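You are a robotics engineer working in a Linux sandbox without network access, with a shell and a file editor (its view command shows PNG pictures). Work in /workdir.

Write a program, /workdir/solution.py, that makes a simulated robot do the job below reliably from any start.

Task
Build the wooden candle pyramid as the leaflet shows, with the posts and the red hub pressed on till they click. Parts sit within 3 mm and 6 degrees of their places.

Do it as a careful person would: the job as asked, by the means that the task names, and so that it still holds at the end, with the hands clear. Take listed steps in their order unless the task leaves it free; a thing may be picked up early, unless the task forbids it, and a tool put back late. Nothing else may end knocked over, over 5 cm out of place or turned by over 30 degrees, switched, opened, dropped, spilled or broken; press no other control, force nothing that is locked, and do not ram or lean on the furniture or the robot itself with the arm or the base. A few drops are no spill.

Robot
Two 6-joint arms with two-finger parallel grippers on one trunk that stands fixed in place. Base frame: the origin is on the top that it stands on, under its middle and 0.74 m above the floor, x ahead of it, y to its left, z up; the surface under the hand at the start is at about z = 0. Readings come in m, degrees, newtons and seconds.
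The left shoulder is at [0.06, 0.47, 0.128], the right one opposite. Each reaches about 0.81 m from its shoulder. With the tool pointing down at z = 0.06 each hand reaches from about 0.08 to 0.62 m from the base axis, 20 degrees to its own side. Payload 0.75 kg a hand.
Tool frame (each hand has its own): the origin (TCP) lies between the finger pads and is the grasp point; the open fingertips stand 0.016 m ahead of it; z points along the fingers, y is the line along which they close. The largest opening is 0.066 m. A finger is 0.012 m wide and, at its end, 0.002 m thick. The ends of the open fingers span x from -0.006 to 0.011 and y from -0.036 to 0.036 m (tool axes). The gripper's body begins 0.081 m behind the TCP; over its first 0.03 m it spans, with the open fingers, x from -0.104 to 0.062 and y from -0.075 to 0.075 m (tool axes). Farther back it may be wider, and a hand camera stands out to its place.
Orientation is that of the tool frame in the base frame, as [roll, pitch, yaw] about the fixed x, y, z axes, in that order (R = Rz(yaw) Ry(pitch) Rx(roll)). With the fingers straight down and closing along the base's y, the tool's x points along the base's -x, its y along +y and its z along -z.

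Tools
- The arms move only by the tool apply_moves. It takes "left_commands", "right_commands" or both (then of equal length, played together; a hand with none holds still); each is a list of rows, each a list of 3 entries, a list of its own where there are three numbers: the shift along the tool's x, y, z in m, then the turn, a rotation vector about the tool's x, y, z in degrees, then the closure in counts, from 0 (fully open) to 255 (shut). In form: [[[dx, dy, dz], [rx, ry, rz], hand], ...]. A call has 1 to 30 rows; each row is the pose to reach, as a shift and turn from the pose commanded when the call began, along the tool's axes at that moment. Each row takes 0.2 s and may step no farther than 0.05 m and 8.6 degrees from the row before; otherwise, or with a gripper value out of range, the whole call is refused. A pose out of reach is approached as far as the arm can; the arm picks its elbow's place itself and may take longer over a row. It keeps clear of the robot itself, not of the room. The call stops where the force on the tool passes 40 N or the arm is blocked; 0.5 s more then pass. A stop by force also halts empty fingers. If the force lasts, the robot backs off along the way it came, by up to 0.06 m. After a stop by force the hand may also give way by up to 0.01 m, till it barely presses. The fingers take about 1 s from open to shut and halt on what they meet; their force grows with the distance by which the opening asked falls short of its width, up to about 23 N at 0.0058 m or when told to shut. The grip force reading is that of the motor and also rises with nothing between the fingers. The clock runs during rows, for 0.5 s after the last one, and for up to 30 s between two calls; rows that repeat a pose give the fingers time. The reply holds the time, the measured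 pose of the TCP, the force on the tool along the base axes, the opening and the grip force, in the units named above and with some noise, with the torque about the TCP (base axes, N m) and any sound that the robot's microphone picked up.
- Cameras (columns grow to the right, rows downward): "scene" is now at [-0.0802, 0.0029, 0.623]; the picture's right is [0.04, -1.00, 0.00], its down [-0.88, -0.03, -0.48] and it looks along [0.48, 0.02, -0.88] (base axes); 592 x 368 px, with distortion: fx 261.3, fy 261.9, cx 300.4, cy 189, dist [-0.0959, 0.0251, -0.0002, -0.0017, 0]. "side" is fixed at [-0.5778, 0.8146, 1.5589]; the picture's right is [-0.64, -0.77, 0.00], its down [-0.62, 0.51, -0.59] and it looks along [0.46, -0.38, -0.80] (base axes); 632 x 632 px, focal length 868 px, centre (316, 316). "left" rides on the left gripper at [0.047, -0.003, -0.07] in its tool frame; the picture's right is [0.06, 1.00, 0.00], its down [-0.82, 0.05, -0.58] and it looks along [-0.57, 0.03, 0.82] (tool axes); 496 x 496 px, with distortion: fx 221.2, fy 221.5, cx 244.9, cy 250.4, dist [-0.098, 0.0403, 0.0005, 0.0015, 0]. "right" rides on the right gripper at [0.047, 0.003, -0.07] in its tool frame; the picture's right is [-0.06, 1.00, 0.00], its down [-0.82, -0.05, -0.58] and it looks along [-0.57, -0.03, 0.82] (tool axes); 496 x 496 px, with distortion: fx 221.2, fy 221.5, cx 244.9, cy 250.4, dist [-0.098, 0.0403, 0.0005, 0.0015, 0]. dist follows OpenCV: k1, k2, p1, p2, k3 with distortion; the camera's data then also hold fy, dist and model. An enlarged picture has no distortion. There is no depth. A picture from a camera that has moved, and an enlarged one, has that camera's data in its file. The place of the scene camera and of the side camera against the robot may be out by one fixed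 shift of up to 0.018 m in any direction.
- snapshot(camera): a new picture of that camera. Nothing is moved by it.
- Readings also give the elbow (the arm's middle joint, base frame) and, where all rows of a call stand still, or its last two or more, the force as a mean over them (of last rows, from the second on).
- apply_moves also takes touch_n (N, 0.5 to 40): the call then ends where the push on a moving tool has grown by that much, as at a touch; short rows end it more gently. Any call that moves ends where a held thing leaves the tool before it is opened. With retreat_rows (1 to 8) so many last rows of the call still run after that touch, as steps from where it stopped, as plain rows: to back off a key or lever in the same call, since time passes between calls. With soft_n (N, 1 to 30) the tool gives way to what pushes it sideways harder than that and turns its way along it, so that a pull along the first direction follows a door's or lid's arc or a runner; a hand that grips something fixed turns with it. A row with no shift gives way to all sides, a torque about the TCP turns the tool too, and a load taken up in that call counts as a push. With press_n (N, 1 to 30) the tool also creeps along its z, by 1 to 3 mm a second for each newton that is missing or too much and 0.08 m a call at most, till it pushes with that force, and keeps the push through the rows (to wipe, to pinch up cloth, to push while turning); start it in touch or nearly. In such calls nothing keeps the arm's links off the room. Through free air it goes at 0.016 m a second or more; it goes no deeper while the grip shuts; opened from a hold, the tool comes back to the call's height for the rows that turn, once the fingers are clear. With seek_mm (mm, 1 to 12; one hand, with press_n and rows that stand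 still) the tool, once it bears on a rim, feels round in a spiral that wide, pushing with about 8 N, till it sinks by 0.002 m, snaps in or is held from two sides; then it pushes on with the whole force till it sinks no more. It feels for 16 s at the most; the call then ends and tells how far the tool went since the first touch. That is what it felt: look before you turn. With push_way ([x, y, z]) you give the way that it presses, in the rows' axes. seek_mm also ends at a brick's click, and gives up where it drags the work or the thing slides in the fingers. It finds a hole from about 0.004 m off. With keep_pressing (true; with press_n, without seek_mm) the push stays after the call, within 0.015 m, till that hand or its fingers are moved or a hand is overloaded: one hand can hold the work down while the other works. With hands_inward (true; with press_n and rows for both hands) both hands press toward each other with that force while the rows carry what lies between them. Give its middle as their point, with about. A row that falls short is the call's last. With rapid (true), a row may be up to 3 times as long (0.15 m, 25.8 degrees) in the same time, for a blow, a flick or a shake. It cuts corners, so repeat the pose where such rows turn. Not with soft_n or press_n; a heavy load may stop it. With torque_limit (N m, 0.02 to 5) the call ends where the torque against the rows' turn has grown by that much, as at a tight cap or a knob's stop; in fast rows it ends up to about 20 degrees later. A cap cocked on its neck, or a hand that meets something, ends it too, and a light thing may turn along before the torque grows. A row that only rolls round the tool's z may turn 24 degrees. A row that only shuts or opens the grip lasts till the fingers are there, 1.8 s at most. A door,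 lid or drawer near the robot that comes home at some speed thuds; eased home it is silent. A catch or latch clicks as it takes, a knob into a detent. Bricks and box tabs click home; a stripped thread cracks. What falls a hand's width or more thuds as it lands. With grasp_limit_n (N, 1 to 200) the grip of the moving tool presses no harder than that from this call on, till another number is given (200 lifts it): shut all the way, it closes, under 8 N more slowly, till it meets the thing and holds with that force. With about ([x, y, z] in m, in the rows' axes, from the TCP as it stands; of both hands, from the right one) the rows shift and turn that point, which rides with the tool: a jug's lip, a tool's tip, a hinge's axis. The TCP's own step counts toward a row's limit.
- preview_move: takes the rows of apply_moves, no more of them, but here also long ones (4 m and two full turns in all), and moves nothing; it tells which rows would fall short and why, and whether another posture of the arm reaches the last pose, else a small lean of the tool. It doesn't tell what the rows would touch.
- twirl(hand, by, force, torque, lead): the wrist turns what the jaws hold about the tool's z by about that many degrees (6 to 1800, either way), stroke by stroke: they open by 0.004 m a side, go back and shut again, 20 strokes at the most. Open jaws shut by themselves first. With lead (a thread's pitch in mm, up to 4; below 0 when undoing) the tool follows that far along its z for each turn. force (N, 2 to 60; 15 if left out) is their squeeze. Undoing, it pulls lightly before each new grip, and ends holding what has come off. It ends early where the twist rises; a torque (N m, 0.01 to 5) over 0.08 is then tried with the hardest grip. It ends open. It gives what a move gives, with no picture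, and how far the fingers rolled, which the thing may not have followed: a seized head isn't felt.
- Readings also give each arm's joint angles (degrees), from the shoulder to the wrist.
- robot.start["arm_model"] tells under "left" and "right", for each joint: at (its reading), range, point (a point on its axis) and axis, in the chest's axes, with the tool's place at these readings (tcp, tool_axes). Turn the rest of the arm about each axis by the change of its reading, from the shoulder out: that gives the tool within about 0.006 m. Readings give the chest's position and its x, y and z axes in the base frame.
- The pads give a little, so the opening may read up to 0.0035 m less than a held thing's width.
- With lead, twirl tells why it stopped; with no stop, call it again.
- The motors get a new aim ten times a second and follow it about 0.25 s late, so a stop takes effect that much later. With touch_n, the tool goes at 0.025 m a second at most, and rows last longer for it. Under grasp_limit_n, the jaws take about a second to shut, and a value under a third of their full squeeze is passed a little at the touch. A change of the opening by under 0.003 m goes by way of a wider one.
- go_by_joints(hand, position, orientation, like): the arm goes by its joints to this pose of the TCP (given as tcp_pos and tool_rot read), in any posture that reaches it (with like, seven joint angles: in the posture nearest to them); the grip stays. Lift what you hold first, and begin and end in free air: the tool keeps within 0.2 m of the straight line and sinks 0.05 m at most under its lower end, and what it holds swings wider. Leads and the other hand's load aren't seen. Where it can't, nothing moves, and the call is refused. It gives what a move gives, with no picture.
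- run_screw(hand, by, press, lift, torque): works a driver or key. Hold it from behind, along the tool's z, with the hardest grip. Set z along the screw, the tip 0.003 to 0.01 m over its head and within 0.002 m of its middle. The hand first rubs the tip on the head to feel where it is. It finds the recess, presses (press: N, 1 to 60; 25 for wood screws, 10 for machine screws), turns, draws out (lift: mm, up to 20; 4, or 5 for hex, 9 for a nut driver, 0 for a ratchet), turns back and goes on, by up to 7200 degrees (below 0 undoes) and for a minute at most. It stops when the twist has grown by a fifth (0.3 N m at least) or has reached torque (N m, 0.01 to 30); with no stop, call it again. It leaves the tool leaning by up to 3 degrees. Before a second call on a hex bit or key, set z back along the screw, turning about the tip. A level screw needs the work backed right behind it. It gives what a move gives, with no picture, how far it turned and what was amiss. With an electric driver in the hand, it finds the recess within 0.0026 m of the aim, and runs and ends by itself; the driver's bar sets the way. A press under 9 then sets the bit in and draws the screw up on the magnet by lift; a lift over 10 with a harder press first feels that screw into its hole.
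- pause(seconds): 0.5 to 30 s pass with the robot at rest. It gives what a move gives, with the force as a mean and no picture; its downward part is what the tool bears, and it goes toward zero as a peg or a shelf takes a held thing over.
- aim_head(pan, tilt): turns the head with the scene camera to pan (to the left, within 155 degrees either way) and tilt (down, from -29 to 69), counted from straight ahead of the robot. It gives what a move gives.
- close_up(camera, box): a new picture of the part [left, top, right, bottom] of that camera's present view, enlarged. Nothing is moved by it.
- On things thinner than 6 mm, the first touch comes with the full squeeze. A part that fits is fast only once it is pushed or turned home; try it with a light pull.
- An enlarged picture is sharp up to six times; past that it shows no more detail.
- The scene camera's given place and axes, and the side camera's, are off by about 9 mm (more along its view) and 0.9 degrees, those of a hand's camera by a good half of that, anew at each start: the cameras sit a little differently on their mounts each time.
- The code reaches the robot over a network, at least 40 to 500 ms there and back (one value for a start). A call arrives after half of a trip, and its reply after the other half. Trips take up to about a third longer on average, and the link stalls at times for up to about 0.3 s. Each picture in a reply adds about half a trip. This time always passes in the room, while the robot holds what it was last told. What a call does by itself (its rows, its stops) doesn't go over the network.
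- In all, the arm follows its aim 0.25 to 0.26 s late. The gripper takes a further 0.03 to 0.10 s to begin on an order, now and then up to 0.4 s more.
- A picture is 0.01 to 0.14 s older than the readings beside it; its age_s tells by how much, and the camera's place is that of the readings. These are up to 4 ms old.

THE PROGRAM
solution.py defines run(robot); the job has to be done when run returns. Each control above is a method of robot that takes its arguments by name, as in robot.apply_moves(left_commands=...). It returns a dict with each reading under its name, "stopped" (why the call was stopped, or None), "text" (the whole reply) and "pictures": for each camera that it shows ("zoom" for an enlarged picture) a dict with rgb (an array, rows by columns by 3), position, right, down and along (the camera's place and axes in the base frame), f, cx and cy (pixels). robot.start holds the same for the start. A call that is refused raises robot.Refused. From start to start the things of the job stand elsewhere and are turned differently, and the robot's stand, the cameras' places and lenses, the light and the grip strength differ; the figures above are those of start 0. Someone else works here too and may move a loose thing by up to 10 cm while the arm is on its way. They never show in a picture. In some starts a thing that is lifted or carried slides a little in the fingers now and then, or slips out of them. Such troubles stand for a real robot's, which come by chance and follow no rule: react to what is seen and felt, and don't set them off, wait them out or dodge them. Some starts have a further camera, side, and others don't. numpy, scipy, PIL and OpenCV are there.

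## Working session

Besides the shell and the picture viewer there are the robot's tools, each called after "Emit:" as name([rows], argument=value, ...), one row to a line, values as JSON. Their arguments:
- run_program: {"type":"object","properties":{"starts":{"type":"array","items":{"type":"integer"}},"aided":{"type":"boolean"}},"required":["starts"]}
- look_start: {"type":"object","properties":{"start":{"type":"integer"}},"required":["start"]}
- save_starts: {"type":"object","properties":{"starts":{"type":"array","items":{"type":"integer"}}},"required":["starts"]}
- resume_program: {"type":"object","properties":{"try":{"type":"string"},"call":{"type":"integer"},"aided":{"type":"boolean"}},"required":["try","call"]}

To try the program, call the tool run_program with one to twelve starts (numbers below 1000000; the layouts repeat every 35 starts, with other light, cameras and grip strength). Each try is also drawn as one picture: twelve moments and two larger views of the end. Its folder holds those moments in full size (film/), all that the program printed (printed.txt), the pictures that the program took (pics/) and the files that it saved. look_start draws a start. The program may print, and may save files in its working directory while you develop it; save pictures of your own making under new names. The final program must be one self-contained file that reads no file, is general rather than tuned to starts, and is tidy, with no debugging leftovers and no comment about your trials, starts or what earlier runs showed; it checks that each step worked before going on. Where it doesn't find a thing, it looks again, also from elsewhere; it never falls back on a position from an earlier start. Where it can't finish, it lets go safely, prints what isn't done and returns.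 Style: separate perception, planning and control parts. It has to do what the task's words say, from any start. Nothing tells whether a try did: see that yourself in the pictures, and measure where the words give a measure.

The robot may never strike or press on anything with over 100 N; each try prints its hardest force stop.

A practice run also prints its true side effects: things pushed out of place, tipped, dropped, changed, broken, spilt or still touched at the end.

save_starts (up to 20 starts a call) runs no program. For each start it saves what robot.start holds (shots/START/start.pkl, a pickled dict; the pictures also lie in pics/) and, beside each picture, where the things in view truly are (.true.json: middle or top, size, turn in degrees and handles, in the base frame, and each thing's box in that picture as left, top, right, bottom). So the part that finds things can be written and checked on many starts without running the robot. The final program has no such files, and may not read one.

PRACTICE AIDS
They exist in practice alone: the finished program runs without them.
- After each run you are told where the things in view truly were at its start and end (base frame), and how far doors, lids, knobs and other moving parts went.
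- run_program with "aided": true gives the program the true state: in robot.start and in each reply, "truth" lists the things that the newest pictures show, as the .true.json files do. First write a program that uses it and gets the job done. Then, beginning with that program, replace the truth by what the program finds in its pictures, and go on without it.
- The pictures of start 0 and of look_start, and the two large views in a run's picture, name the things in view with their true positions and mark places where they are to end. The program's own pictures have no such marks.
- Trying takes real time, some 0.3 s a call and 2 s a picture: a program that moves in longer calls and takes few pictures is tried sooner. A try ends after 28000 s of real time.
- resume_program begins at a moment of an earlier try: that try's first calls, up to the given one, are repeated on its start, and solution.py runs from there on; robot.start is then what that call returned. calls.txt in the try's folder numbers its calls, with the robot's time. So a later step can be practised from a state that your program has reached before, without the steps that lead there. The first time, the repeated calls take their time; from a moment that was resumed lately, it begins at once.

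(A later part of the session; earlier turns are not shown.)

```bash
cd /workdir; ls; wc -l src/*.py; ls dev; ls -la /tmp/m.png
```

```text
bak
build.sh
data
dev
pics
runs
shots
solution.py
src
start0
   122 src/a_geometry.py
   149 src/b_solids.py
   199 src/c_parts.py
   217 src/d_vision.py
    58 src/e_arm.py
   208 src/f_belief.py
   179 src/g_eyes.py
   223 src/h_survey.py
   155 src/j_space.py
   347 src/k_plan.py
   189 src/m_control.py
   222 src/n_skills.py
   168 src/o_job.py
  2436 total
__pycache__
basefits.pkl
bot2.py
colors0.py
devlib.py
dry.py
e_prev1.py
e_prev2.py
e_prev3.py
exp.py
f.sh
fake.py
fit_base.pkl
fit_base2.pkl
fit_base3.pkl
fit_candle.pkl
fit_hub.pkl
fit_post.pkl
fit_snow.pkl
fit_tt.pkl
fit_vane.pkl
fit_vane2.pkl
leaf.pkl
lib.py
models0.py
mont.py
mounts.pkl
names.py
plot.py
s_full1.py
stats.py
sub.py
survey_all.sh
t1.py
t10.py
t11.py
t12.py
t2.py
t3.py
t4.py
t5.py
t6.py
t7.py
t8.py
t9.py
trace.py
turn1.py
u1.py
u2.py
u3.py
u4.py
u5.py
u6.py
u7.py
u8.py
u9.py
v1.py
v2.py
v3.py
v4.py
w1.py
w2.py
w3.py
w4.py
w5.py
w6.py
w7.py
w8.py
w9.py
x1.py
x2.py
x3.py
x4.py
x5.py
y1.py
y2.py
y3.py
y4.py
y5.py
y6.py
y7.py
z1.py
z2.py
z3.py
z4.py
-rw-r--r-- 1 agent agent 3979281 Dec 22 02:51 /tmp/m.png
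```

```bash
cd /workdir; cat src/g_eyes.py; cat dev/turn1.py
```

```text
# ======================================================================================
# Perception: taking pictures and measuring known things in them
# ======================================================================================

def camera_frame(picture):
    left, _, right = np.linalg.svd(np.c_[picture['right'], picture['down'], picture['along']])
    return pose(left @ right, 1000 * np.array(picture['position']))


class Camera(Body):
    def __init__(self, belief, name, picture):
        super().__init__(belief)
        self.name, self.palette = name, Palette(picture['rgb'], 3.5 if name in SIDES else 4.2)
        self.size = np.array(picture['rgb'].shape[1::-1])
        self.lens = np.array([[picture['f'], 0, picture['cx']], [0, picture.get('fy', picture['f']), picture['cy']], [0, 0, 1]])
        self.distortion = np.array(picture.get('dist', np.zeros(5)), float)

    def box_round(self, points, margin, zoom=6):
        """The part of the picture, in its proportions, that shows these points of the world."""
        seen = carry(inverse(self.world()), points)
        seen = np.c_[np.clip(seen[:, :2] / seen[:, 2:].clip(10), -1.3, 1.3), np.ones(len(seen))]
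        pixels = cv2.projectPoints(seen, np.zeros(3), np.zeros(3), self.lens, self.distortion)[0][:, 0]
        low, high = np.clip(pixels.min(0) - margin, 0, self.size), np.clip(pixels.max(0) + margin, 0, self.size)
        size = self.size * np.clip(((high - low) / self.size).max(), min(1 / zoom, 1), 1)
        corner = np.clip((low + high - size) / 2, 0, self.size - size)
        return [int(value) for value in (*corner, *(corner + size))]


class Eyes:
    """Measures things with the cameras and corrects the belief."""

    FINEST = 0.2

    def __init__(self, rig, scene):
        self.rig, self.belief, self.scene = rig, rig.belief, scene

    def take(self, camera, box):
        picture = self.rig.call('close_up', camera=camera.name, box=box)['pictures']['zoom']
        if camera.name in self.rig.hands:
            self.rig.hands[camera.name].follow(camera_frame(picture) @ inverse(camera.link))
        else:
            camera.link = camera_frame(picture)
        return View(picture, camera.palette)

    def frame(self, camera, bodies, slack=0):
        """A close-up of these things, with room for the doubt about them."""
        points = np.vstack([carry(body.world(), body.kind.cloud) for body in bodies])
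        zoom = 6
        for body in bodies:
            frame, spread, _ = self.belief.between(camera, body)
            scale = norm(carry(frame, body.kind.solid.bounds()[0])) / camera.lens[0, 0]
            slack = max(slack, 2.5 * np.sqrt(np.diag(spread)[:3].max()) / scale)
            zoom = min(zoom, scale / self.FINEST)
        return self.take(camera, camera.box_round(points, 8 + slack, zoom))

    def others(self, camera, *without):
        """All else that may show or hide something, in the camera's frame."""
        hand, eye = self.rig.hands.get(camera.name), inverse(camera.world())
        shapes = self.scene.shapes(hand, *without) + (hand.shapes()[:1] if hand else [])
        return [(solid, eye @ frame) for solid, frame in shapes]

    def fit(self, camera, view, body, change=np.eye(4)):
        """The best fit near where the thing is believed to be after this change."""
        prior, spread, _ = self.belief.between(camera, body)
        steps = adjoint(inverse(change))
        prior, spread = prior @ change, steps @ spread @ steps.T + Belief.MODEL_ERROR
        sight = (view, body.kind.solid, self.others(camera, body))
        best = Fit([sight], prior, spread)
        start = best_shift(sight, prior, spread)
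        if norm(start[:3, 3] - best.frame[:3, 3]) > 1.5:
            best = max(best, Fit([sight], prior, spread, start), key=Fit.merit)
        best.change = change
        return best

    def measure(self, camera, view, body, changes=(np.eye(4),)):
        """Fits the thing near where it is believed to be, or may have slid; tells whether it was there."""
        fit = max((self.fit(camera, view, body, change) for change in changes), key=Fit.merit)
        if fit.support < 0.72 and body.slack is not None:
            firm = self.belief.spread.copy()
            body.loosen(*body.slack)
            loose = max((self.fit(camera, view, body, change) for change in changes), key=Fit.merit)
            if loose.trusted() and loose.support > fit.support + 0.1:
                fit = loose
            else:
                self.belief.spread = firm
        if fit.trusted():
            body.change(fit.change)
            self.belief.learn(camera, body, fit.frame, fit.information, fit.pull)
        return fit.trusted()

    def look(self, camera, body):
        """Takes a picture of a thing and measures it; if it rides round on another, that one first."""
        carriers = [body.parent] if self.scene.rides(body) else []
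        view = self.frame(camera, [body, *carriers])
        for carrier in carriers:
            self.measure_turning(camera, view, carrier)
        return self.measure(camera, view, body)

    def measure_turning(self, camera, view, body):
        """Measures a thing that may have turned about its axis by any angle."""
        prior, frame = self.belief.between(camera, body)[0], self.fit(camera, view, body).frame
        seats = [seat for seat in self.scene.seats if seat.parent is body and seat.kind in RIDERS]
        dial = Dial(view, body.kind, frame @ spin(-difference(prior, frame)[5]), self.others(camera, *self.scene.family(body)))
        angle, lead = dial.read(seats)
        body.change(spin(angle))
        body.loosen((0.1, 0.1, 0.1, 0.2, 0.2, 3 if lead > 20 else 10))
        return self.measure(camera, view, body)

    def find_mount(self, hand):
        """Finds where the camera sits on the hand from the fingers, seen at two openings."""
        sights = []
        for gap in (26, 56):
            hand.set_gap(gap)
            view = self.take(hand.camera, [int(side) for side in hand.camera.size.take([0, 1, 0, 1]) * (0.22, 0.2, 0.78, 0.76)])
            sights.append((view, make_fingers(hand.gap, False), ()))
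        prior = start = inverse(hand.camera.link)
        for reach, step, width in ((18, 2, 6), (2, 0.5, 3)):
            offsets = grid(*[np.arange(-reach, reach + step, step)] * 3)
            scores = sum(Outline(view, solid, start).scan(offsets, width) for view, solid, _ in sights)
            start = moved(start, offsets[scores.argmax()])
        fit = Fit(sights, prior, np.diag(np.square([7, 7, 7, 0.6, 0.6, 0.6])), start)
        if fit.support > 0.45:
            hand.camera.put(hand, prior @ inverse(fit.frame), (0.15, 0.15, 0.2, 0.1, 0.1, 0.1))
        return fit.support > 0.45


class Dial:
    """Finds how far a thing has turned about its axis, by drawing it at every angle and comparing the colours.

    Evidence is the area, in square mm, by which a drawing agrees better with the picture."""

    ANGLES = np.arange(0, 360, 3)

    def __init__(self, view, kind, frame, others):
        self.view, self.kind, self.frame, self.others = view, kind, frame, others
        middle, radius = carry(frame, kind.solid.bounds()[0]), 120 if kind is HUB else kind.solid.bounds()[1]
        stride = max(1.0, view.focal / norm(middle) * min(radius / 50, 2))
        pixels = grid(*(np.arange(2, size - 2, stride) for size in view.size))
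        near = np.linalg.norm(np.cross(view.rays(pixels), middle), axis=1) < radius
        self.pixels, self.rays = pixels[near], view.rays(pixels[near])
        self.area = (stride * norm(middle) / view.focal) ** 2

    def evidence(self, solid, local, angles, backdrop):
        """For each angle: what is gained by drawing the solid, turned so, over the backdrop."""
        depth, stuff = cast_all(backdrop, self.rays)[:2]
        before, gains = self.view.like(stuff, self.pixels), []
        for angle in angles:
            far, material = cast_all([(solid, self.frame @ spin(angle) @ local)], self.rays)[:2]
            gains.append((self.view.like(material, self.pixels) - before)[far < depth].sum() * self.area)
        return np.array(gains)

    def read(self, seats):
        """The likeliest angle, given which of these seats are thought to be filled, and its lead over the average."""
        scores = self.evidence(self.kind.solid, np.eye(4), self.ANGLES[self.ANGLES < self.kind.period], self.others)
        scores = np.resize(scores, len(self.ANGLES))
        if seats:
            local = spin(-yaw_of(seats[0].frame)) @ seats[0].frame
            rider = self.evidence(seats[0].kind.solid, local, self.ANGLES, self.others + [(self.kind.solid, self.frame)])
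            for seat in seats:
                there = np.roll(rider, -round(yaw_of(seat.frame) / 3))
                scores = scores + (np.maximum(there, -100) if seat.part else np.maximum(there - 100, 0))
        best = (scores - 0.3 * np.abs(wrap(self.ANGLES))).argmax()
        return wrap(self.ANGLES[best]), scores[best] - scores.mean()


def best_shift(sight, frame, spread):
    """The frame, shifted within its doubt to where the colours along the outline agree best."""
    view, solid, others = sight
    outline = Outline(view, solid, frame, others)
    sizes, axes = np.linalg.eigh(frame[:3, :3] @ spread[:3, :3] @ frame[:3, :3].T)
    middle, radius = solid.bounds()
    middle = carry(frame, middle)
    across = np.maximum(np.linalg.norm(np.cross(axes.T, unit(middle)), axis=1), radius / norm(middle))
    stride = max(1.5 * outline.scale, (np.sqrt(sizes.clip(0)) * across).max() / 6)
    counts = (3 * np.sqrt(sizes.clip(0)) * across / stride).astype(int)
    offsets = grid(*(np.arange(-count, count + 1) for count in counts)) * (stride / across) @ axes.T
    return moved(frame, offsets[outline.scan(offsets, max(2, stride / outline.scale)).argmax()])
"""rebuild rough states of run 027 at each 'turned' and test the Dial"""
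exec(open('/workdir/dev/lib.py').read())
import re
from PIL import Image
def pic(path):
    p=json.load(open(path[:-4]+'.json')); p['rgb']=np.array(Image.open(path).convert('RGB')); return p
def nums(s): return np.array(s.split(),float)
def cases(run,kind):
    d=f'/workdir/runs/{run}'; calls=[int(l.split()[0]) for l in open(d+'/calls.txt') if 'close_up' in l]; zooms=sorted(glob.glob(d+'/pics/*zoom.png')); Zm=dict(zip(calls,zooms))
    L=open(d+'/log.txt').read().split('\n'); mount={}; gapv=38; n=0; prior=None
    for i,l in enumerate(L):
        m=re.search(r'mount (\w+) True \[(.*)\]',l)
        if m: mount[m[1]]=nums(m[2])
        m=re.search(r'FIT turntable \w+ \[(.*?)\] yaw (\S+)',l)
        if m: T=shift(*nums(m[1]))@spin(float(m[2]))
        m=re.search(rf'turned {kind.name} by (\S+)',l)
        if m and 'scene' not in L[i-1]:
            c=int(l[1:].split('|')[0]); hand='left' if 'left' in L[i-1] else 'right'; loaded='ok' in L[i-2] and f'[{c}|' in L[i-2] and ('snowman' in L[i-2] or 'vane' in L[i-2])
            yield d,c,hand,Zm[c],mount[hand],T,loaded,float(m[1])
def test(run,kind):
    out=[]
    for d,c,hand,z,mount,T,loaded,old in cases(run,kind):
        p0=pic(f'{d}/pics/000_{hand}.png'); p=pic(z); view=View(p,Palette(p0['rgb'],3.5))
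        s=pickle.load(open(f'/workdir/data/{run.split("start")[1]}.pkl','rb'))['start']
        link=inverse(tool_of(s,hand))@cam_of(s['pictures'][hand] if 'pictures' in s else p0); cam=nudge(link,mount)
        rider=SNOWMAN if kind is TURNTABLE else VANE
        others=[(make_fingers((21.5 if loaded else 36) if kind is TURNTABLE else (8 if loaded else 17)),inverse(cam))]
        if loaded: others.append((rider.solid,inverse(cam)@inverse(HANDLING[rider].usual[2 if kind is TURNTABLE else 1].frame)))
        W=T if kind is TURNTABLE else T@shift(z=140)
        prior=inverse(nudge(cam_of(p),mount))@W; spread=np.diag(np.square([9,9,6,2.5,2.5,1]))
        sight=(view,kind.solid,others); f=max((Fit([sight],prior,spread,st) for st in (prior,best_shift(sight,prior,spread))),key=Fit.merit)
        others.append((BASE.solid,f.frame@shift(z=-19 if kind is TURNTABLE else -159)))
        t=time.time(); dial=Dial(view,kind,f.frame,others); A=Dial.ANGLES
        own=np.resize(dial.evidence(kind.solid,np.eye(4),A[A<kind.period],others),120); own-=np.median(own)
        local=shift(PEG_RING,0,DISC_TOP) if kind is TURNTABLE else shift(SLOT_RING,0,VANE_SEAT)
        ev=dial.evidence(rider.solid,local,A,others+[(kind.solid,f.frame)]); t=time.time()-t
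        B=PEG_BEARINGS if kind is TURNTABLE else range(0,360,60)
        sc=own+sum(np.maximum(np.roll(ev,-round(b/3))-50,0) for b in B); k=sc.argmax()
        im=view.rgb.copy(); txt=[]
        for b in B:
            e=ev[(k+round(b/3))%120]; txt.append(f'{e:.0f}')
            F=f.frame@spin(A[k]+b)@local
            if e>50: im=draw(view,[(rider.solid,F)],im)
            else: cv2.circle(im,tuple(view.project(carry(F,Z*4)).astype(int).clip(-999,999)),10,(255,0,255),2)
        im=cv2.resize(im,(330,330),interpolation=cv2.INTER_AREA)
        for v,col in ((np.roll(ev,-k),(0,255,255)),(np.roll(own,-k)*3,(255,255,0))):
            cv2.polylines(im,[np.c_[np.arange(120)*2.75,280-np.clip(v,-500,500)/10].astype(np.int32)],False,col,1)
        cv2.line(im,(0,280),(330,280),(128,128,128),1)
        cv2.putText(im,f'{run[9:]}:{c} {f.support:.2f} o{own[k]:.0f} '+'/'.join(txt),(2,14),0,0.45,(255,255,0),1); out.append(im)
    return out,t
if __name__=='__main__':
    kind={'t':TURNTABLE,'h':HUB}[sys.argv[1]]; ims=[]
    for s in sys.argv[2:]: o,t=test(f'027_start{s}',kind); ims+=o
    print(len(ims),t); tile(ims[:30],'/tmp/m.png',310,6)
```

View /tmp/m.png

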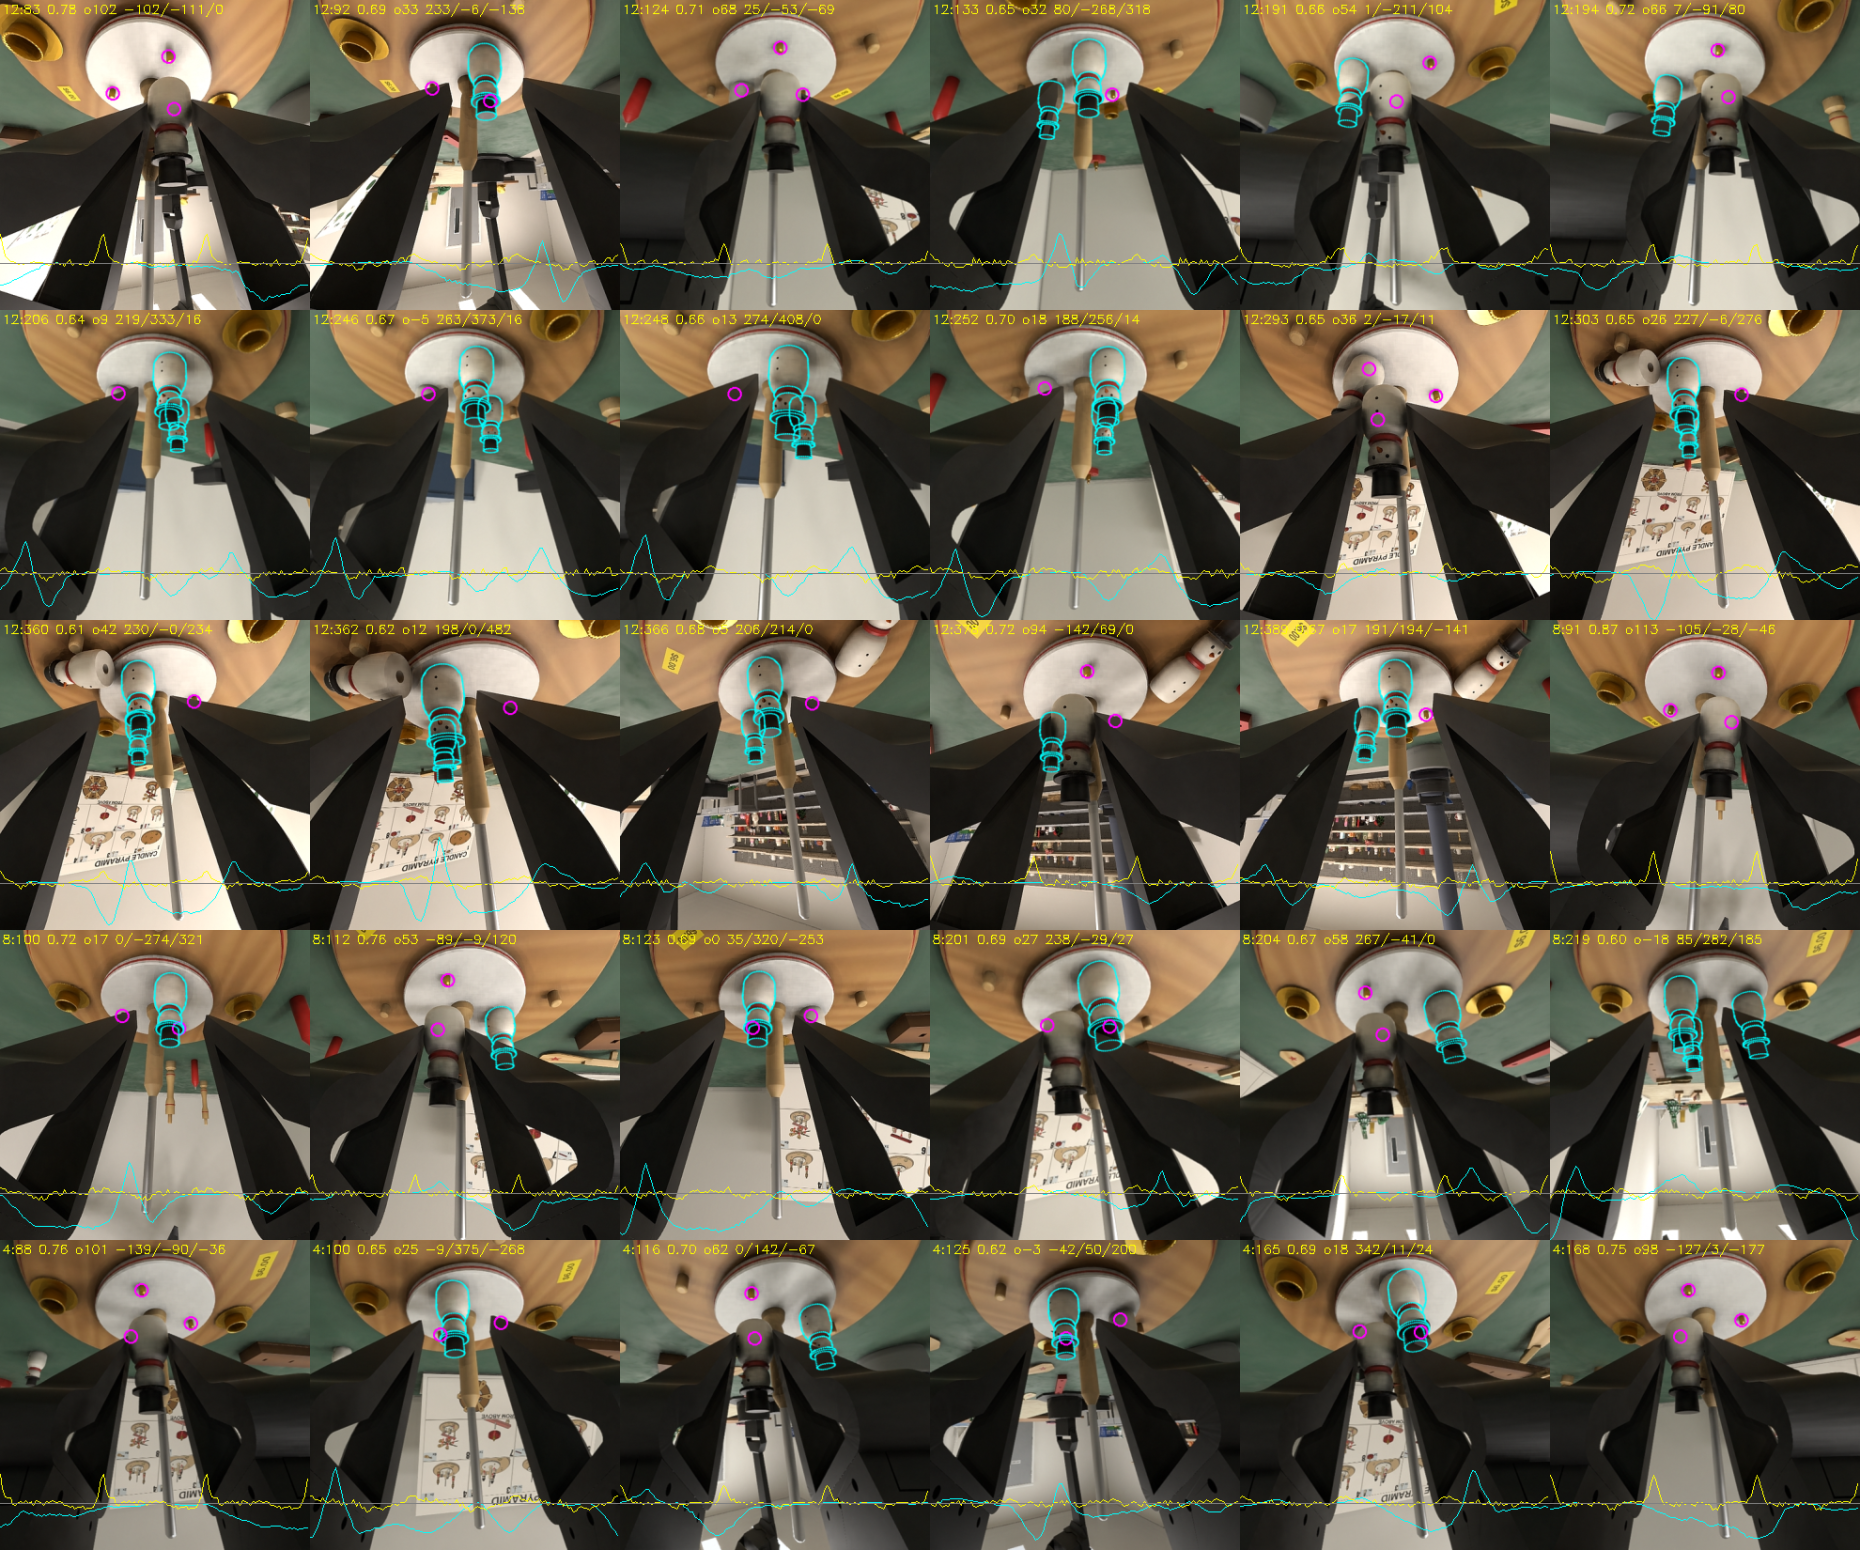

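```bash
cd /workdir; cat src/a_geometry.py src/c_parts.py src/e_arm.py
```

```text
"""Builds the wooden candle pyramid. Lengths are in mm and angles in degrees throughout."""
import collections
import contextlib
import functools
import itertools
import operator

import cv2
import numpy as np
from scipy import ndimage
from scipy.sparse.csgraph import dijkstra
from scipy.spatial import ConvexHull
from scipy.spatial.distance import cdist
from scipy.spatial.transform import Rotation

# ======================================================================================
# Geometry
# ======================================================================================

X, Y, Z = np.eye(3)
FIRST = operator.itemgetter(0)


def rot(vector):
    """Rotation matrix of a rotation vector."""
    return cv2.Rodrigues(np.radians(np.asarray(vector, float)))[0]


def rotvec(matrix):
    return Rotation.from_matrix(matrix[:3, :3]).as_rotvec(degrees=True)


def pose(turn=None, place=(0, 0, 0)):
    result = np.eye(4)
    if turn is not None:
        result[:3, :3] = turn
    result[:3, 3] = place
    return result


def shift(x=0.0, y=0.0, z=0.0):
    return pose(None, (x, y, z))


def spin(angle):
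    return pose(rot(Z * angle))


def moved(frame, by):
    return pose(frame[:3, :3], frame[:3, 3] + by)


def inverse(frame):
    return pose(frame[:3, :3].T, -frame[:3, :3].T @ frame[:3, 3])


def carry(frame, points):
    return np.asarray(points, float) @ frame[:3, :3].T + frame[:3, 3]


def nudge(frame, step):
    """The frame shifted (step[:3]) and turned (step[3:]) in its own axes."""
    return frame @ pose(rot(step[3:]), step[:3])


def difference(frame, other):
    """The step that nudges frame onto other."""
    between = inverse(frame) @ other
    return np.r_[between[:3, 3], rotvec(between)]


def norm(vector):
    return float(np.linalg.norm(vector))


def unit(vector):
    return vector / np.maximum(np.linalg.norm(vector, axis=-1, keepdims=True), 1e-12)


def wrap(angle, period=360.0):
    return (angle + period / 2) % period - period / 2


def bearing(vector):
    return float(np.degrees(np.arctan2(vector[1], vector[0])))


def heading(angle):
    return rot(Z * angle) @ X


def angle_between(first, second):
    return float(np.degrees(np.arccos(np.clip(unit(first) @ unit(second), -1, 1))))


def turn_between(first, second):
    """The shortest rotation that takes one direction to another."""
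    return rot(unit(np.cross(first, second)) * angle_between(first, second))


def tilt_of(frame):
    return angle_between(frame[:3, 2], Z)


def yaw_of(frame):
    return bearing(turn_between(frame[:3, 2], Z) @ frame[:3, 0])


def grid(*axes):
    return np.stack(np.meshgrid(*axes, indexing='ij'), -1).reshape(-1, len(axes)).astype(float)


def skew(vector):
    return np.array([[0, -vector[2], vector[1]], [vector[2], 0, -vector[0]], [-vector[1], vector[0], 0]])


def adjoint(frame):
    """Maps a step in this frame's axes to the same motion as a step of its parent."""
    result = np.zeros((6, 6))
    result[:3, :3] = result[3:, 3:] = frame[:3, :3]
    result[:3, 3:] = np.radians(skew(frame[:3, 3]) @ frame[:3, :3])
    return result


# ======================================================================================
# The kit. Each part's origin lies in the face on which it rests once it is fitted.
# ======================================================================================

PLATE_TOP, WASHER_TOP, CUP_FLOOR, DISC_TOP, POST_SHOULDER, HUB_SEAT, HUB_TOP = 16, 19, 18, 8, 105, 140, 16
POST_SPAN, CUP_SPAN, PEG_RING, SLOT_RING = 74, 82, 34, 21
PEG_BEARINGS = (-90, 30, 150)
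BLADE_TWIST, RACK_TOP, SHAFT_TOP, VANE_SEAT = 28.6, 20, 152, 17.2
FINGER_TIP = 16


def make_base():
    solid = Solid().turned([(103, 0), (104.8, 1.3), (104.8, 8.4), (103.5, 10.2), (101.6, 10.3, RED),
                            (102.15, 11), (100.6, 12.1, WOOD), (100.3, 14.8), (99.2, 16),
                            (13.75, 16, BRASS), (13.75, 19), (2.93, 19), (2.93, 30), (1.95, 31), (0, 31)], WOOD)
    for side in (-1, 1):
        solid.turned([(3.95, 16), (3.95, 27), (2.75, 28.2), (0, 28.2)], WOOD, (side * POST_SPAN, 0))
        solid.turned([(13.2, 16), (16.8, 18.15), (8.9, 18.3), (8.9, 29.2), (0, 29.2)], BRASS, (0, side * CUP_SPAN))
    return solid


def make_turntable():
    solid = Solid().turned([(0, 0), (49.4, 0), (50, 0.6), (50, 3.1, RED), (50.3, 4), (50, 4.95, WHITE), (50, 7.1),
                            (49.4, 8), (10.3, 8, WOOD), (10.3, 12), (6, 20.5), (7, 26), (7, 78), (3, 86.1, STEEL),
                            (2.95, 150.6), (1.6, 152), (0, 152)], WHITE)
    for angle in PEG_BEARINGS:
        solid.turned([(2.4, 8), (2.4, 14.8), (1.7, 15.8), (0, 15.8)], BRASS, heading(angle)[:2] * PEG_RING)
    return solid


def make_snowman():
    return Solid().turned([(0, 0), (10.3, 0), (11.5, 2.9), (11.5, 14.5), (10.75, 19), (9.6, 22), (7.1, 24.6, RED),
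                           (7.85, 26.2), (6.85, 28.1), (6.2, 28.1, WHITE), (7.85, 31.5), (7.8, 34.5), (7, 37.5),
                           (5.9, 39, BLACK), (9, 39), (9, 40.5), (5.75, 40.5), (6.1, 50), (0, 50)], WHITE)


def make_post():
    return Solid().turned([(0, 0), (11, 0), (11, 14), (6.5, 19), (8.95, 24), (9, 28, RED), (9.75, 29), (9, 30, WOOD),
                           (9.05, 33.5), (6.5, 50), (6.5, 74), (8.95, 82), (8.95, 87, RED), (9.75, 88),
                           (8.95, 89, WOOD), (8.95, 105), (3.95, 105), (3.95, 119.8), (2.85, 121), (0, 121)], WOOD)


def make_candle():
    return Solid().turned([(0, 0), (6.35, 0), (7, 0.9), (7, 47), (2, 55), (0, 55)], RED)


def make_crossbar():
    solid = Solid().box((-90, 90), (-11, 11), (0, 12), RED)
    for x, radius in ((-POST_SPAN, 4.4), (0, 3.7), (POST_SPAN, 4.4)):
        solid.turned([(radius, 12.02), (0, 12.02)], HOLE, (x, 0))
    return solid


def make_hub():
    solid = Solid().turned([(0, 0), (30, 0), (30, 16), (7.4, 16, BRASS), (7.4, 31.7), (3, 35), (4.5, 39),
                            (1.1, 44), (0, 44)], RED)
    for angle in range(0, 360, 60):
        solid.box((17.55, 24.45), (-2.45, 2.45), (15.95, 16.02), HOLE, spin(angle))
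    return solid


def make_vane():
    solid = Solid().box((-5.9, 35.9), (-4.25, 4.25), (0, 10.2), WOOD)
    peg = [(x, y, z) for x in (-1, 1) for y in (-1, 1) for z in (0, -12)]
    tip = [(x * 2.2, y * 1.2, -13.2) for x in (-1, 1) for y in (-1, 1)]
    solid.block(np.vstack([np.array(peg) * (3.15, 2.15, 1), tip]), WOOD)
    blade = shift(z=5) @ pose(rot(X * BLADE_TWIST))
    edge = [(28, 9), (77.6, 20.4), (82.6, 19.6), (94.4, 13), (96.1, 9.7)]
    solid.slab(edge + [(x, -y) for x, y in edge], -1.15, 1.15, WOOD, blade)
    middle = np.array([74.1, 0])
    for angle in range(0, 360, 72):
        rim = [middle + heading(angle + turn)[:2] * r for turn, r in ((-36, 3.83), (0, 9.25), (36, 3.83))]
        solid.slab([middle] + rim, 1.15, 1.2, RED, blade)
    return solid


def make_rack():
    solid = Solid().box((-20, 20), (-150, 150), (0, RACK_TOP), BROWN)
    for y in range(-125, 126, 50):
        solid.box((-3.5, 3.5), (y - 2.5, y + 2.5), (RACK_TOP - 0.05, RACK_TOP + 0.02), HOLE)
    return solid


def make_leaflet():
    """The card leans back; its origin is the middle of its front edge."""
    return Solid().slab([(0, 0), (195, 0), (151, 262)], -211, 211, PAPER, pose(rot(X * 90)))


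@functools.lru_cache(64)
def make_fingers(gap, knuckles=True):
    """The two fingers in the tool's frame."""
    solid = Solid()
    tip = [(x, y, FINGER_TIP) for x in (-3, 7) for y in (0, 1.7)]
    root = [(-19.6, 4.6, -30), (-19.6, 22.4, -30), (16, 5.5, -30), (16, 22.4, -30)]
    knuckle = list(itertools.product((-27, 26), (4, 27), (-31, -81)))
    for side in (-1, 1):
        for corners in (tip + root, knuckle)[:1 + knuckles]:
            solid.block((np.array(corners) + Y * gap / 2) * (1, side, 1), GRIPPER)
    return solid


def make_palm():
    """The gripper's rail, motor and two cameras, in the tool's frame."""
    solid = Solid().box((-22, 22), (-75, 75), (-114, -81), GRIPPER).box((-30, 24), (-21, 21), (-165, -110), GRIPPER)
    housing = [(-58, -118), (-97, -98), (-114, -124), (-74, -148), (-24, -140), (-24, -120)]
    return solid.box((22, 62), (-11, 11), (-98, -69), GRIPPER).slab(housing, -23, 23, GRIPPER, pose(rot(X * 90)))


def make_links():
    """The arm's links, each in the frame of the joint that moves it."""
    links = ([((-45, 45), (-52, 52), (-55, 25))],
             [((-22, 22), (-52, 52), (-20, 50)), ((-17, 17), (-17, 17), (50, 290)), ((-20, 82), (-50, 50), (268, 322))],
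             [((-20, 20), (-50, 50), (-20, 45)), ((-17, 17), (-17, 17), (45, 200))],
             [((-24, 28), (-32, 32), (-100, 16))],
             [((-45, 20), (-24, 24), (-20, 45))])
    return [functools.reduce(lambda solid, box: solid.box(*box, GRIPPER), boxes, Solid()) for boxes in links]


def make_stand():
    """The fixed parts of the robot: the arms' feet and the head's mast."""
    solid = Solid().turned([(48, 0), (48, 60), (28, 60), (28, 125), (0, 125)], GRIPPER)
    solid.box((-24, 24), (-24, 24), (0, 520), GRIPPER, pose(rot(Y * -19.5), (0, 0, 110)))
    for y in (-470, 470):
        solid.turned([(106, 0), (106, 14), (70, 14), (70, 78), (0, 78)], GRIPPER, (60, y))
        solid.box((-130, 0), (y - 50, y + 50), (0, 50), GRIPPER)
    return solid


def make_room(low, high, walled):
    """What lies beyond the table's edges: a wall, or else a neighbour that is to be left alone."""
    solid = Solid()
    for turn, edge, wall in zip((0, 90, 180, 270), (high[0], high[1], -low[0], -low[1]), walled):
        solid.box((edge, edge + 3000), (-3000, 3000), (-5, 1500 if wall else 5), PAPER, spin(turn))
    return solid


def lying(z, pitch, roll=0.0):
    return pose(rot(Y * pitch) @ rot(X * roll), Z * z)


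class Kind:
    """A sort of thing. It looks the same after a turn by its period; a period of 0 means it is round.

    Its rests are the ways in which it stays on a level surface, the usual one first."""

    def __init__(self, name, count, solid, colour, period, rests=(np.eye(4),)):
        self.name, self.count, self.solid, self.colour = name, count, solid, colour
        self.period, self.rests = period, rests
        self.cloud = solid.cloud(max(8, solid.bounds()[1] / 15))

    def yaws(self, rest):
        """The headings in which it looks different enough to be searched for."""
        if self is LEAFLET:
            return range(-30, 31, 3)
        if tilt_of(rest) < 1 and self.period < 180 or self is BASE:
            return [0]
        return np.arange(0, self.period if self.period == 180 else 360, min(10, 600 / self.solid.bounds()[1]))

    def leans(self, frame):
        """By what angle a thing at this frame is off each of its rests."""
        if self.period < 180:
            return np.array([abs(tilt_of(frame) - tilt_of(rest)) for rest in self.rests])
        return np.array([angle_between(frame[2, :3], rest[2, :3]) for rest in self.rests])

    def lowest(self, frame):
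        return carry(frame, self.cloud)[:, 2].min()

    def landed(self, frame):
        """A frame turned like this one, with the thing's middle over the origin and its lowest point on the table."""
        turned = pose(frame[:3, :3])
        return moved(turned, -np.r_[carry(turned, self.solid.bounds()[0])[:2], self.lowest(turned)])


UPRIGHT = np.eye(4)
LEAFLET = Kind('leaflet', 1, make_leaflet(), PAPER, 360)
BASE = Kind('base', 1, make_base(), WOOD, 180)
RACK = Kind('rack', 1, make_rack(), BROWN, 180)
TURNTABLE = Kind('turntable', 1, make_turntable(), WHITE, 120, (UPRIGHT, lying(50, 108.5)))
CROSSBAR = Kind('crossbar', 1, make_crossbar(), RED, 180, (UPRIGHT, lying(11, 0, 90)))
HUB = Kind('hub', 1, make_hub(), RED, 60, (UPRIGHT, lying(30, 90), lying(32.4, 134)))
VANE = Kind('vane', 6, make_vane(), WOOD, 360, (lying(13, 9.7, -31.5), lying(5.5, -7.7, -79), lying(13, 3.8, 158)))
POST = Kind('post', 2, make_post(), WOOD, 0, (UPRIGHT, lying(11.3, 91.2)))
SNOWMAN = Kind('snowman', 3, make_snowman(), WHITE, 0, (UPRIGHT, lying(12.8, 95.5)))
CANDLE = Kind('candle', 2, make_candle(), RED, 0, (UPRIGHT, lying(7, 90)))
KINDS = (LEAFLET, BASE, RACK, TURNTABLE, CROSSBAR, HUB, VANE, POST, SNOWMAN, CANDLE)
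RIDERS = (SNOWMAN, VANE)
RACK_SEATS = [shift(y=y) @ spin(yaw) @ lying(RACK_TOP + 1, 4) for y in range(-125, 126, 50) for yaw in (0, 180)]
PALM, LINKS, STAND = make_palm(), make_links(), make_stand()

# The leaflet's steps after the base: which kind goes onto which, and where.
STEPS = ((TURNTABLE, BASE, [shift(z=WASHER_TOP)]),
         (SNOWMAN, TURNTABLE, [spin(angle) @ shift(PEG_RING, 0, DISC_TOP) for angle in PEG_BEARINGS]),
         (POST, BASE, [shift(x, 0, PLATE_TOP) for x in (-POST_SPAN, POST_SPAN)]),
         (CANDLE, BASE, [shift(0, y, CUP_FLOOR) for y in (-CUP_SPAN, CUP_SPAN)]),
         (CROSSBAR, BASE, [shift(z=PLATE_TOP + POST_SHOULDER)]),
         (HUB, TURNTABLE, [shift(z=HUB_SEAT)]),
         (VANE, HUB, [spin(angle) @ shift(SLOT_RING, 0, VANE_SEAT) for angle in range(0, 360, 60)]))


# ======================================================================================
# The arms' kinematics
# ======================================================================================

SIDES = {'left': 1, 'right': -1}
ELBOW = np.array([59.55, 0, 300])
FOREARM, WRIST_TO_TCP = 300, 199.8
JOINT_AXES = (Z, Y, Y, Z, Y, Z)
JOINT_LEVERS = np.array([9, 9, 6, 3.5, 3.5, 2])
JOINT_RANGE = np.array([(-170, 170), (-100, 68), (16, 170), (-170, 170), (-100, 122), (-170, 170)])


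class Kinematics:
    """One arm. Its joints turn about z, y, y, z, y, z; with all at zero it points straight up."""

    def __init__(self, side):
        self.shoulder = np.array([60, 470 * side, 128.0])
        self.links = np.array([shift(*link) for link in (self.shoulder, 0 * Z, ELBOW, FOREARM * Z, 0 * Z, 0 * Z)])
        self.turns = np.array([np.pad(skew(axis), (0, 1)) for axis in JOINT_AXES])

    def frames(self, joints):
        """The frame after each joint, and last the tool's; for one posture or an array of them."""
        angles = np.radians(joints)[..., None, None]
        steps = self.links + np.sin(angles) * self.turns + (1 - np.cos(angles)) * (self.turns @ self.turns)
        frames = list(itertools.accumulate(np.moveaxis(steps, -3, 0), np.matmul))
        return frames + [frames[-1] @ shift(z=WRIST_TO_TCP)]

    def forward(self, joints):
        return self.frames(joints)[-1]

    def jacobian(self, joints):
        """The tool's step, in its own axes, for a degree of each joint."""
        *frames, tool = self.frames(joints)
        axes = np.array([frame[:3, :3] @ axis for frame, axis in zip(frames, JOINT_AXES)])
        levers = tool[:3, 3] - np.array([frame[:3, 3] for frame in frames])
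        return np.c_[np.radians(np.cross(axes, levers)) @ tool[:3, :3], axes @ tool[:3, :3]].T

    def solve(self, tool, strict=True):
        """The joints for a tool pose, elbow up and wrist bent down. Too far gives None, or else the nearest."""
        wrist = tool[:3, 3] - WRIST_TO_TCP * tool[:3, 2] - self.shoulder
        out, upper = np.hypot(wrist[0], wrist[1]), norm(ELBOW)
        cosine = (out ** 2 + wrist[2] ** 2 - upper ** 2 - FOREARM ** 2) / (2 * upper * FOREARM)
        if abs(cosine) > 1 and strict:
            return None
        cosine = min(max(cosine, -1), 1)
        bend, offset = np.arccos(cosine), np.arctan2(ELBOW[0], ELBOW[2])
        lean = np.arctan2(out, wrist[2]) - np.arctan2(FOREARM * np.sin(bend), upper + FOREARM * cosine)
        swing, lean, bend = bearing(wrist), np.degrees(lean - offset), np.degrees(bend + offset)
        rest = (rot(Z * swing) @ rot(Y * (lean + bend))).T @ tool[:3, :3]
        return np.array([swing, lean, bend, bearing(rest[:, 2]), np.degrees(np.arccos(np.clip(rest[2, 2], -1, 1))),
                         bearing((-rest[2, 0], rest[2, 1]))])


def aimed(yaw, pitch=0.0, roll=0.0):
    """A tool orientation: fingers down, leaning by pitch toward yaw, with the camera behind them."""
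    return rot(Z * yaw) @ rot(Y * (180 - pitch)) @ rot(X * roll)
```

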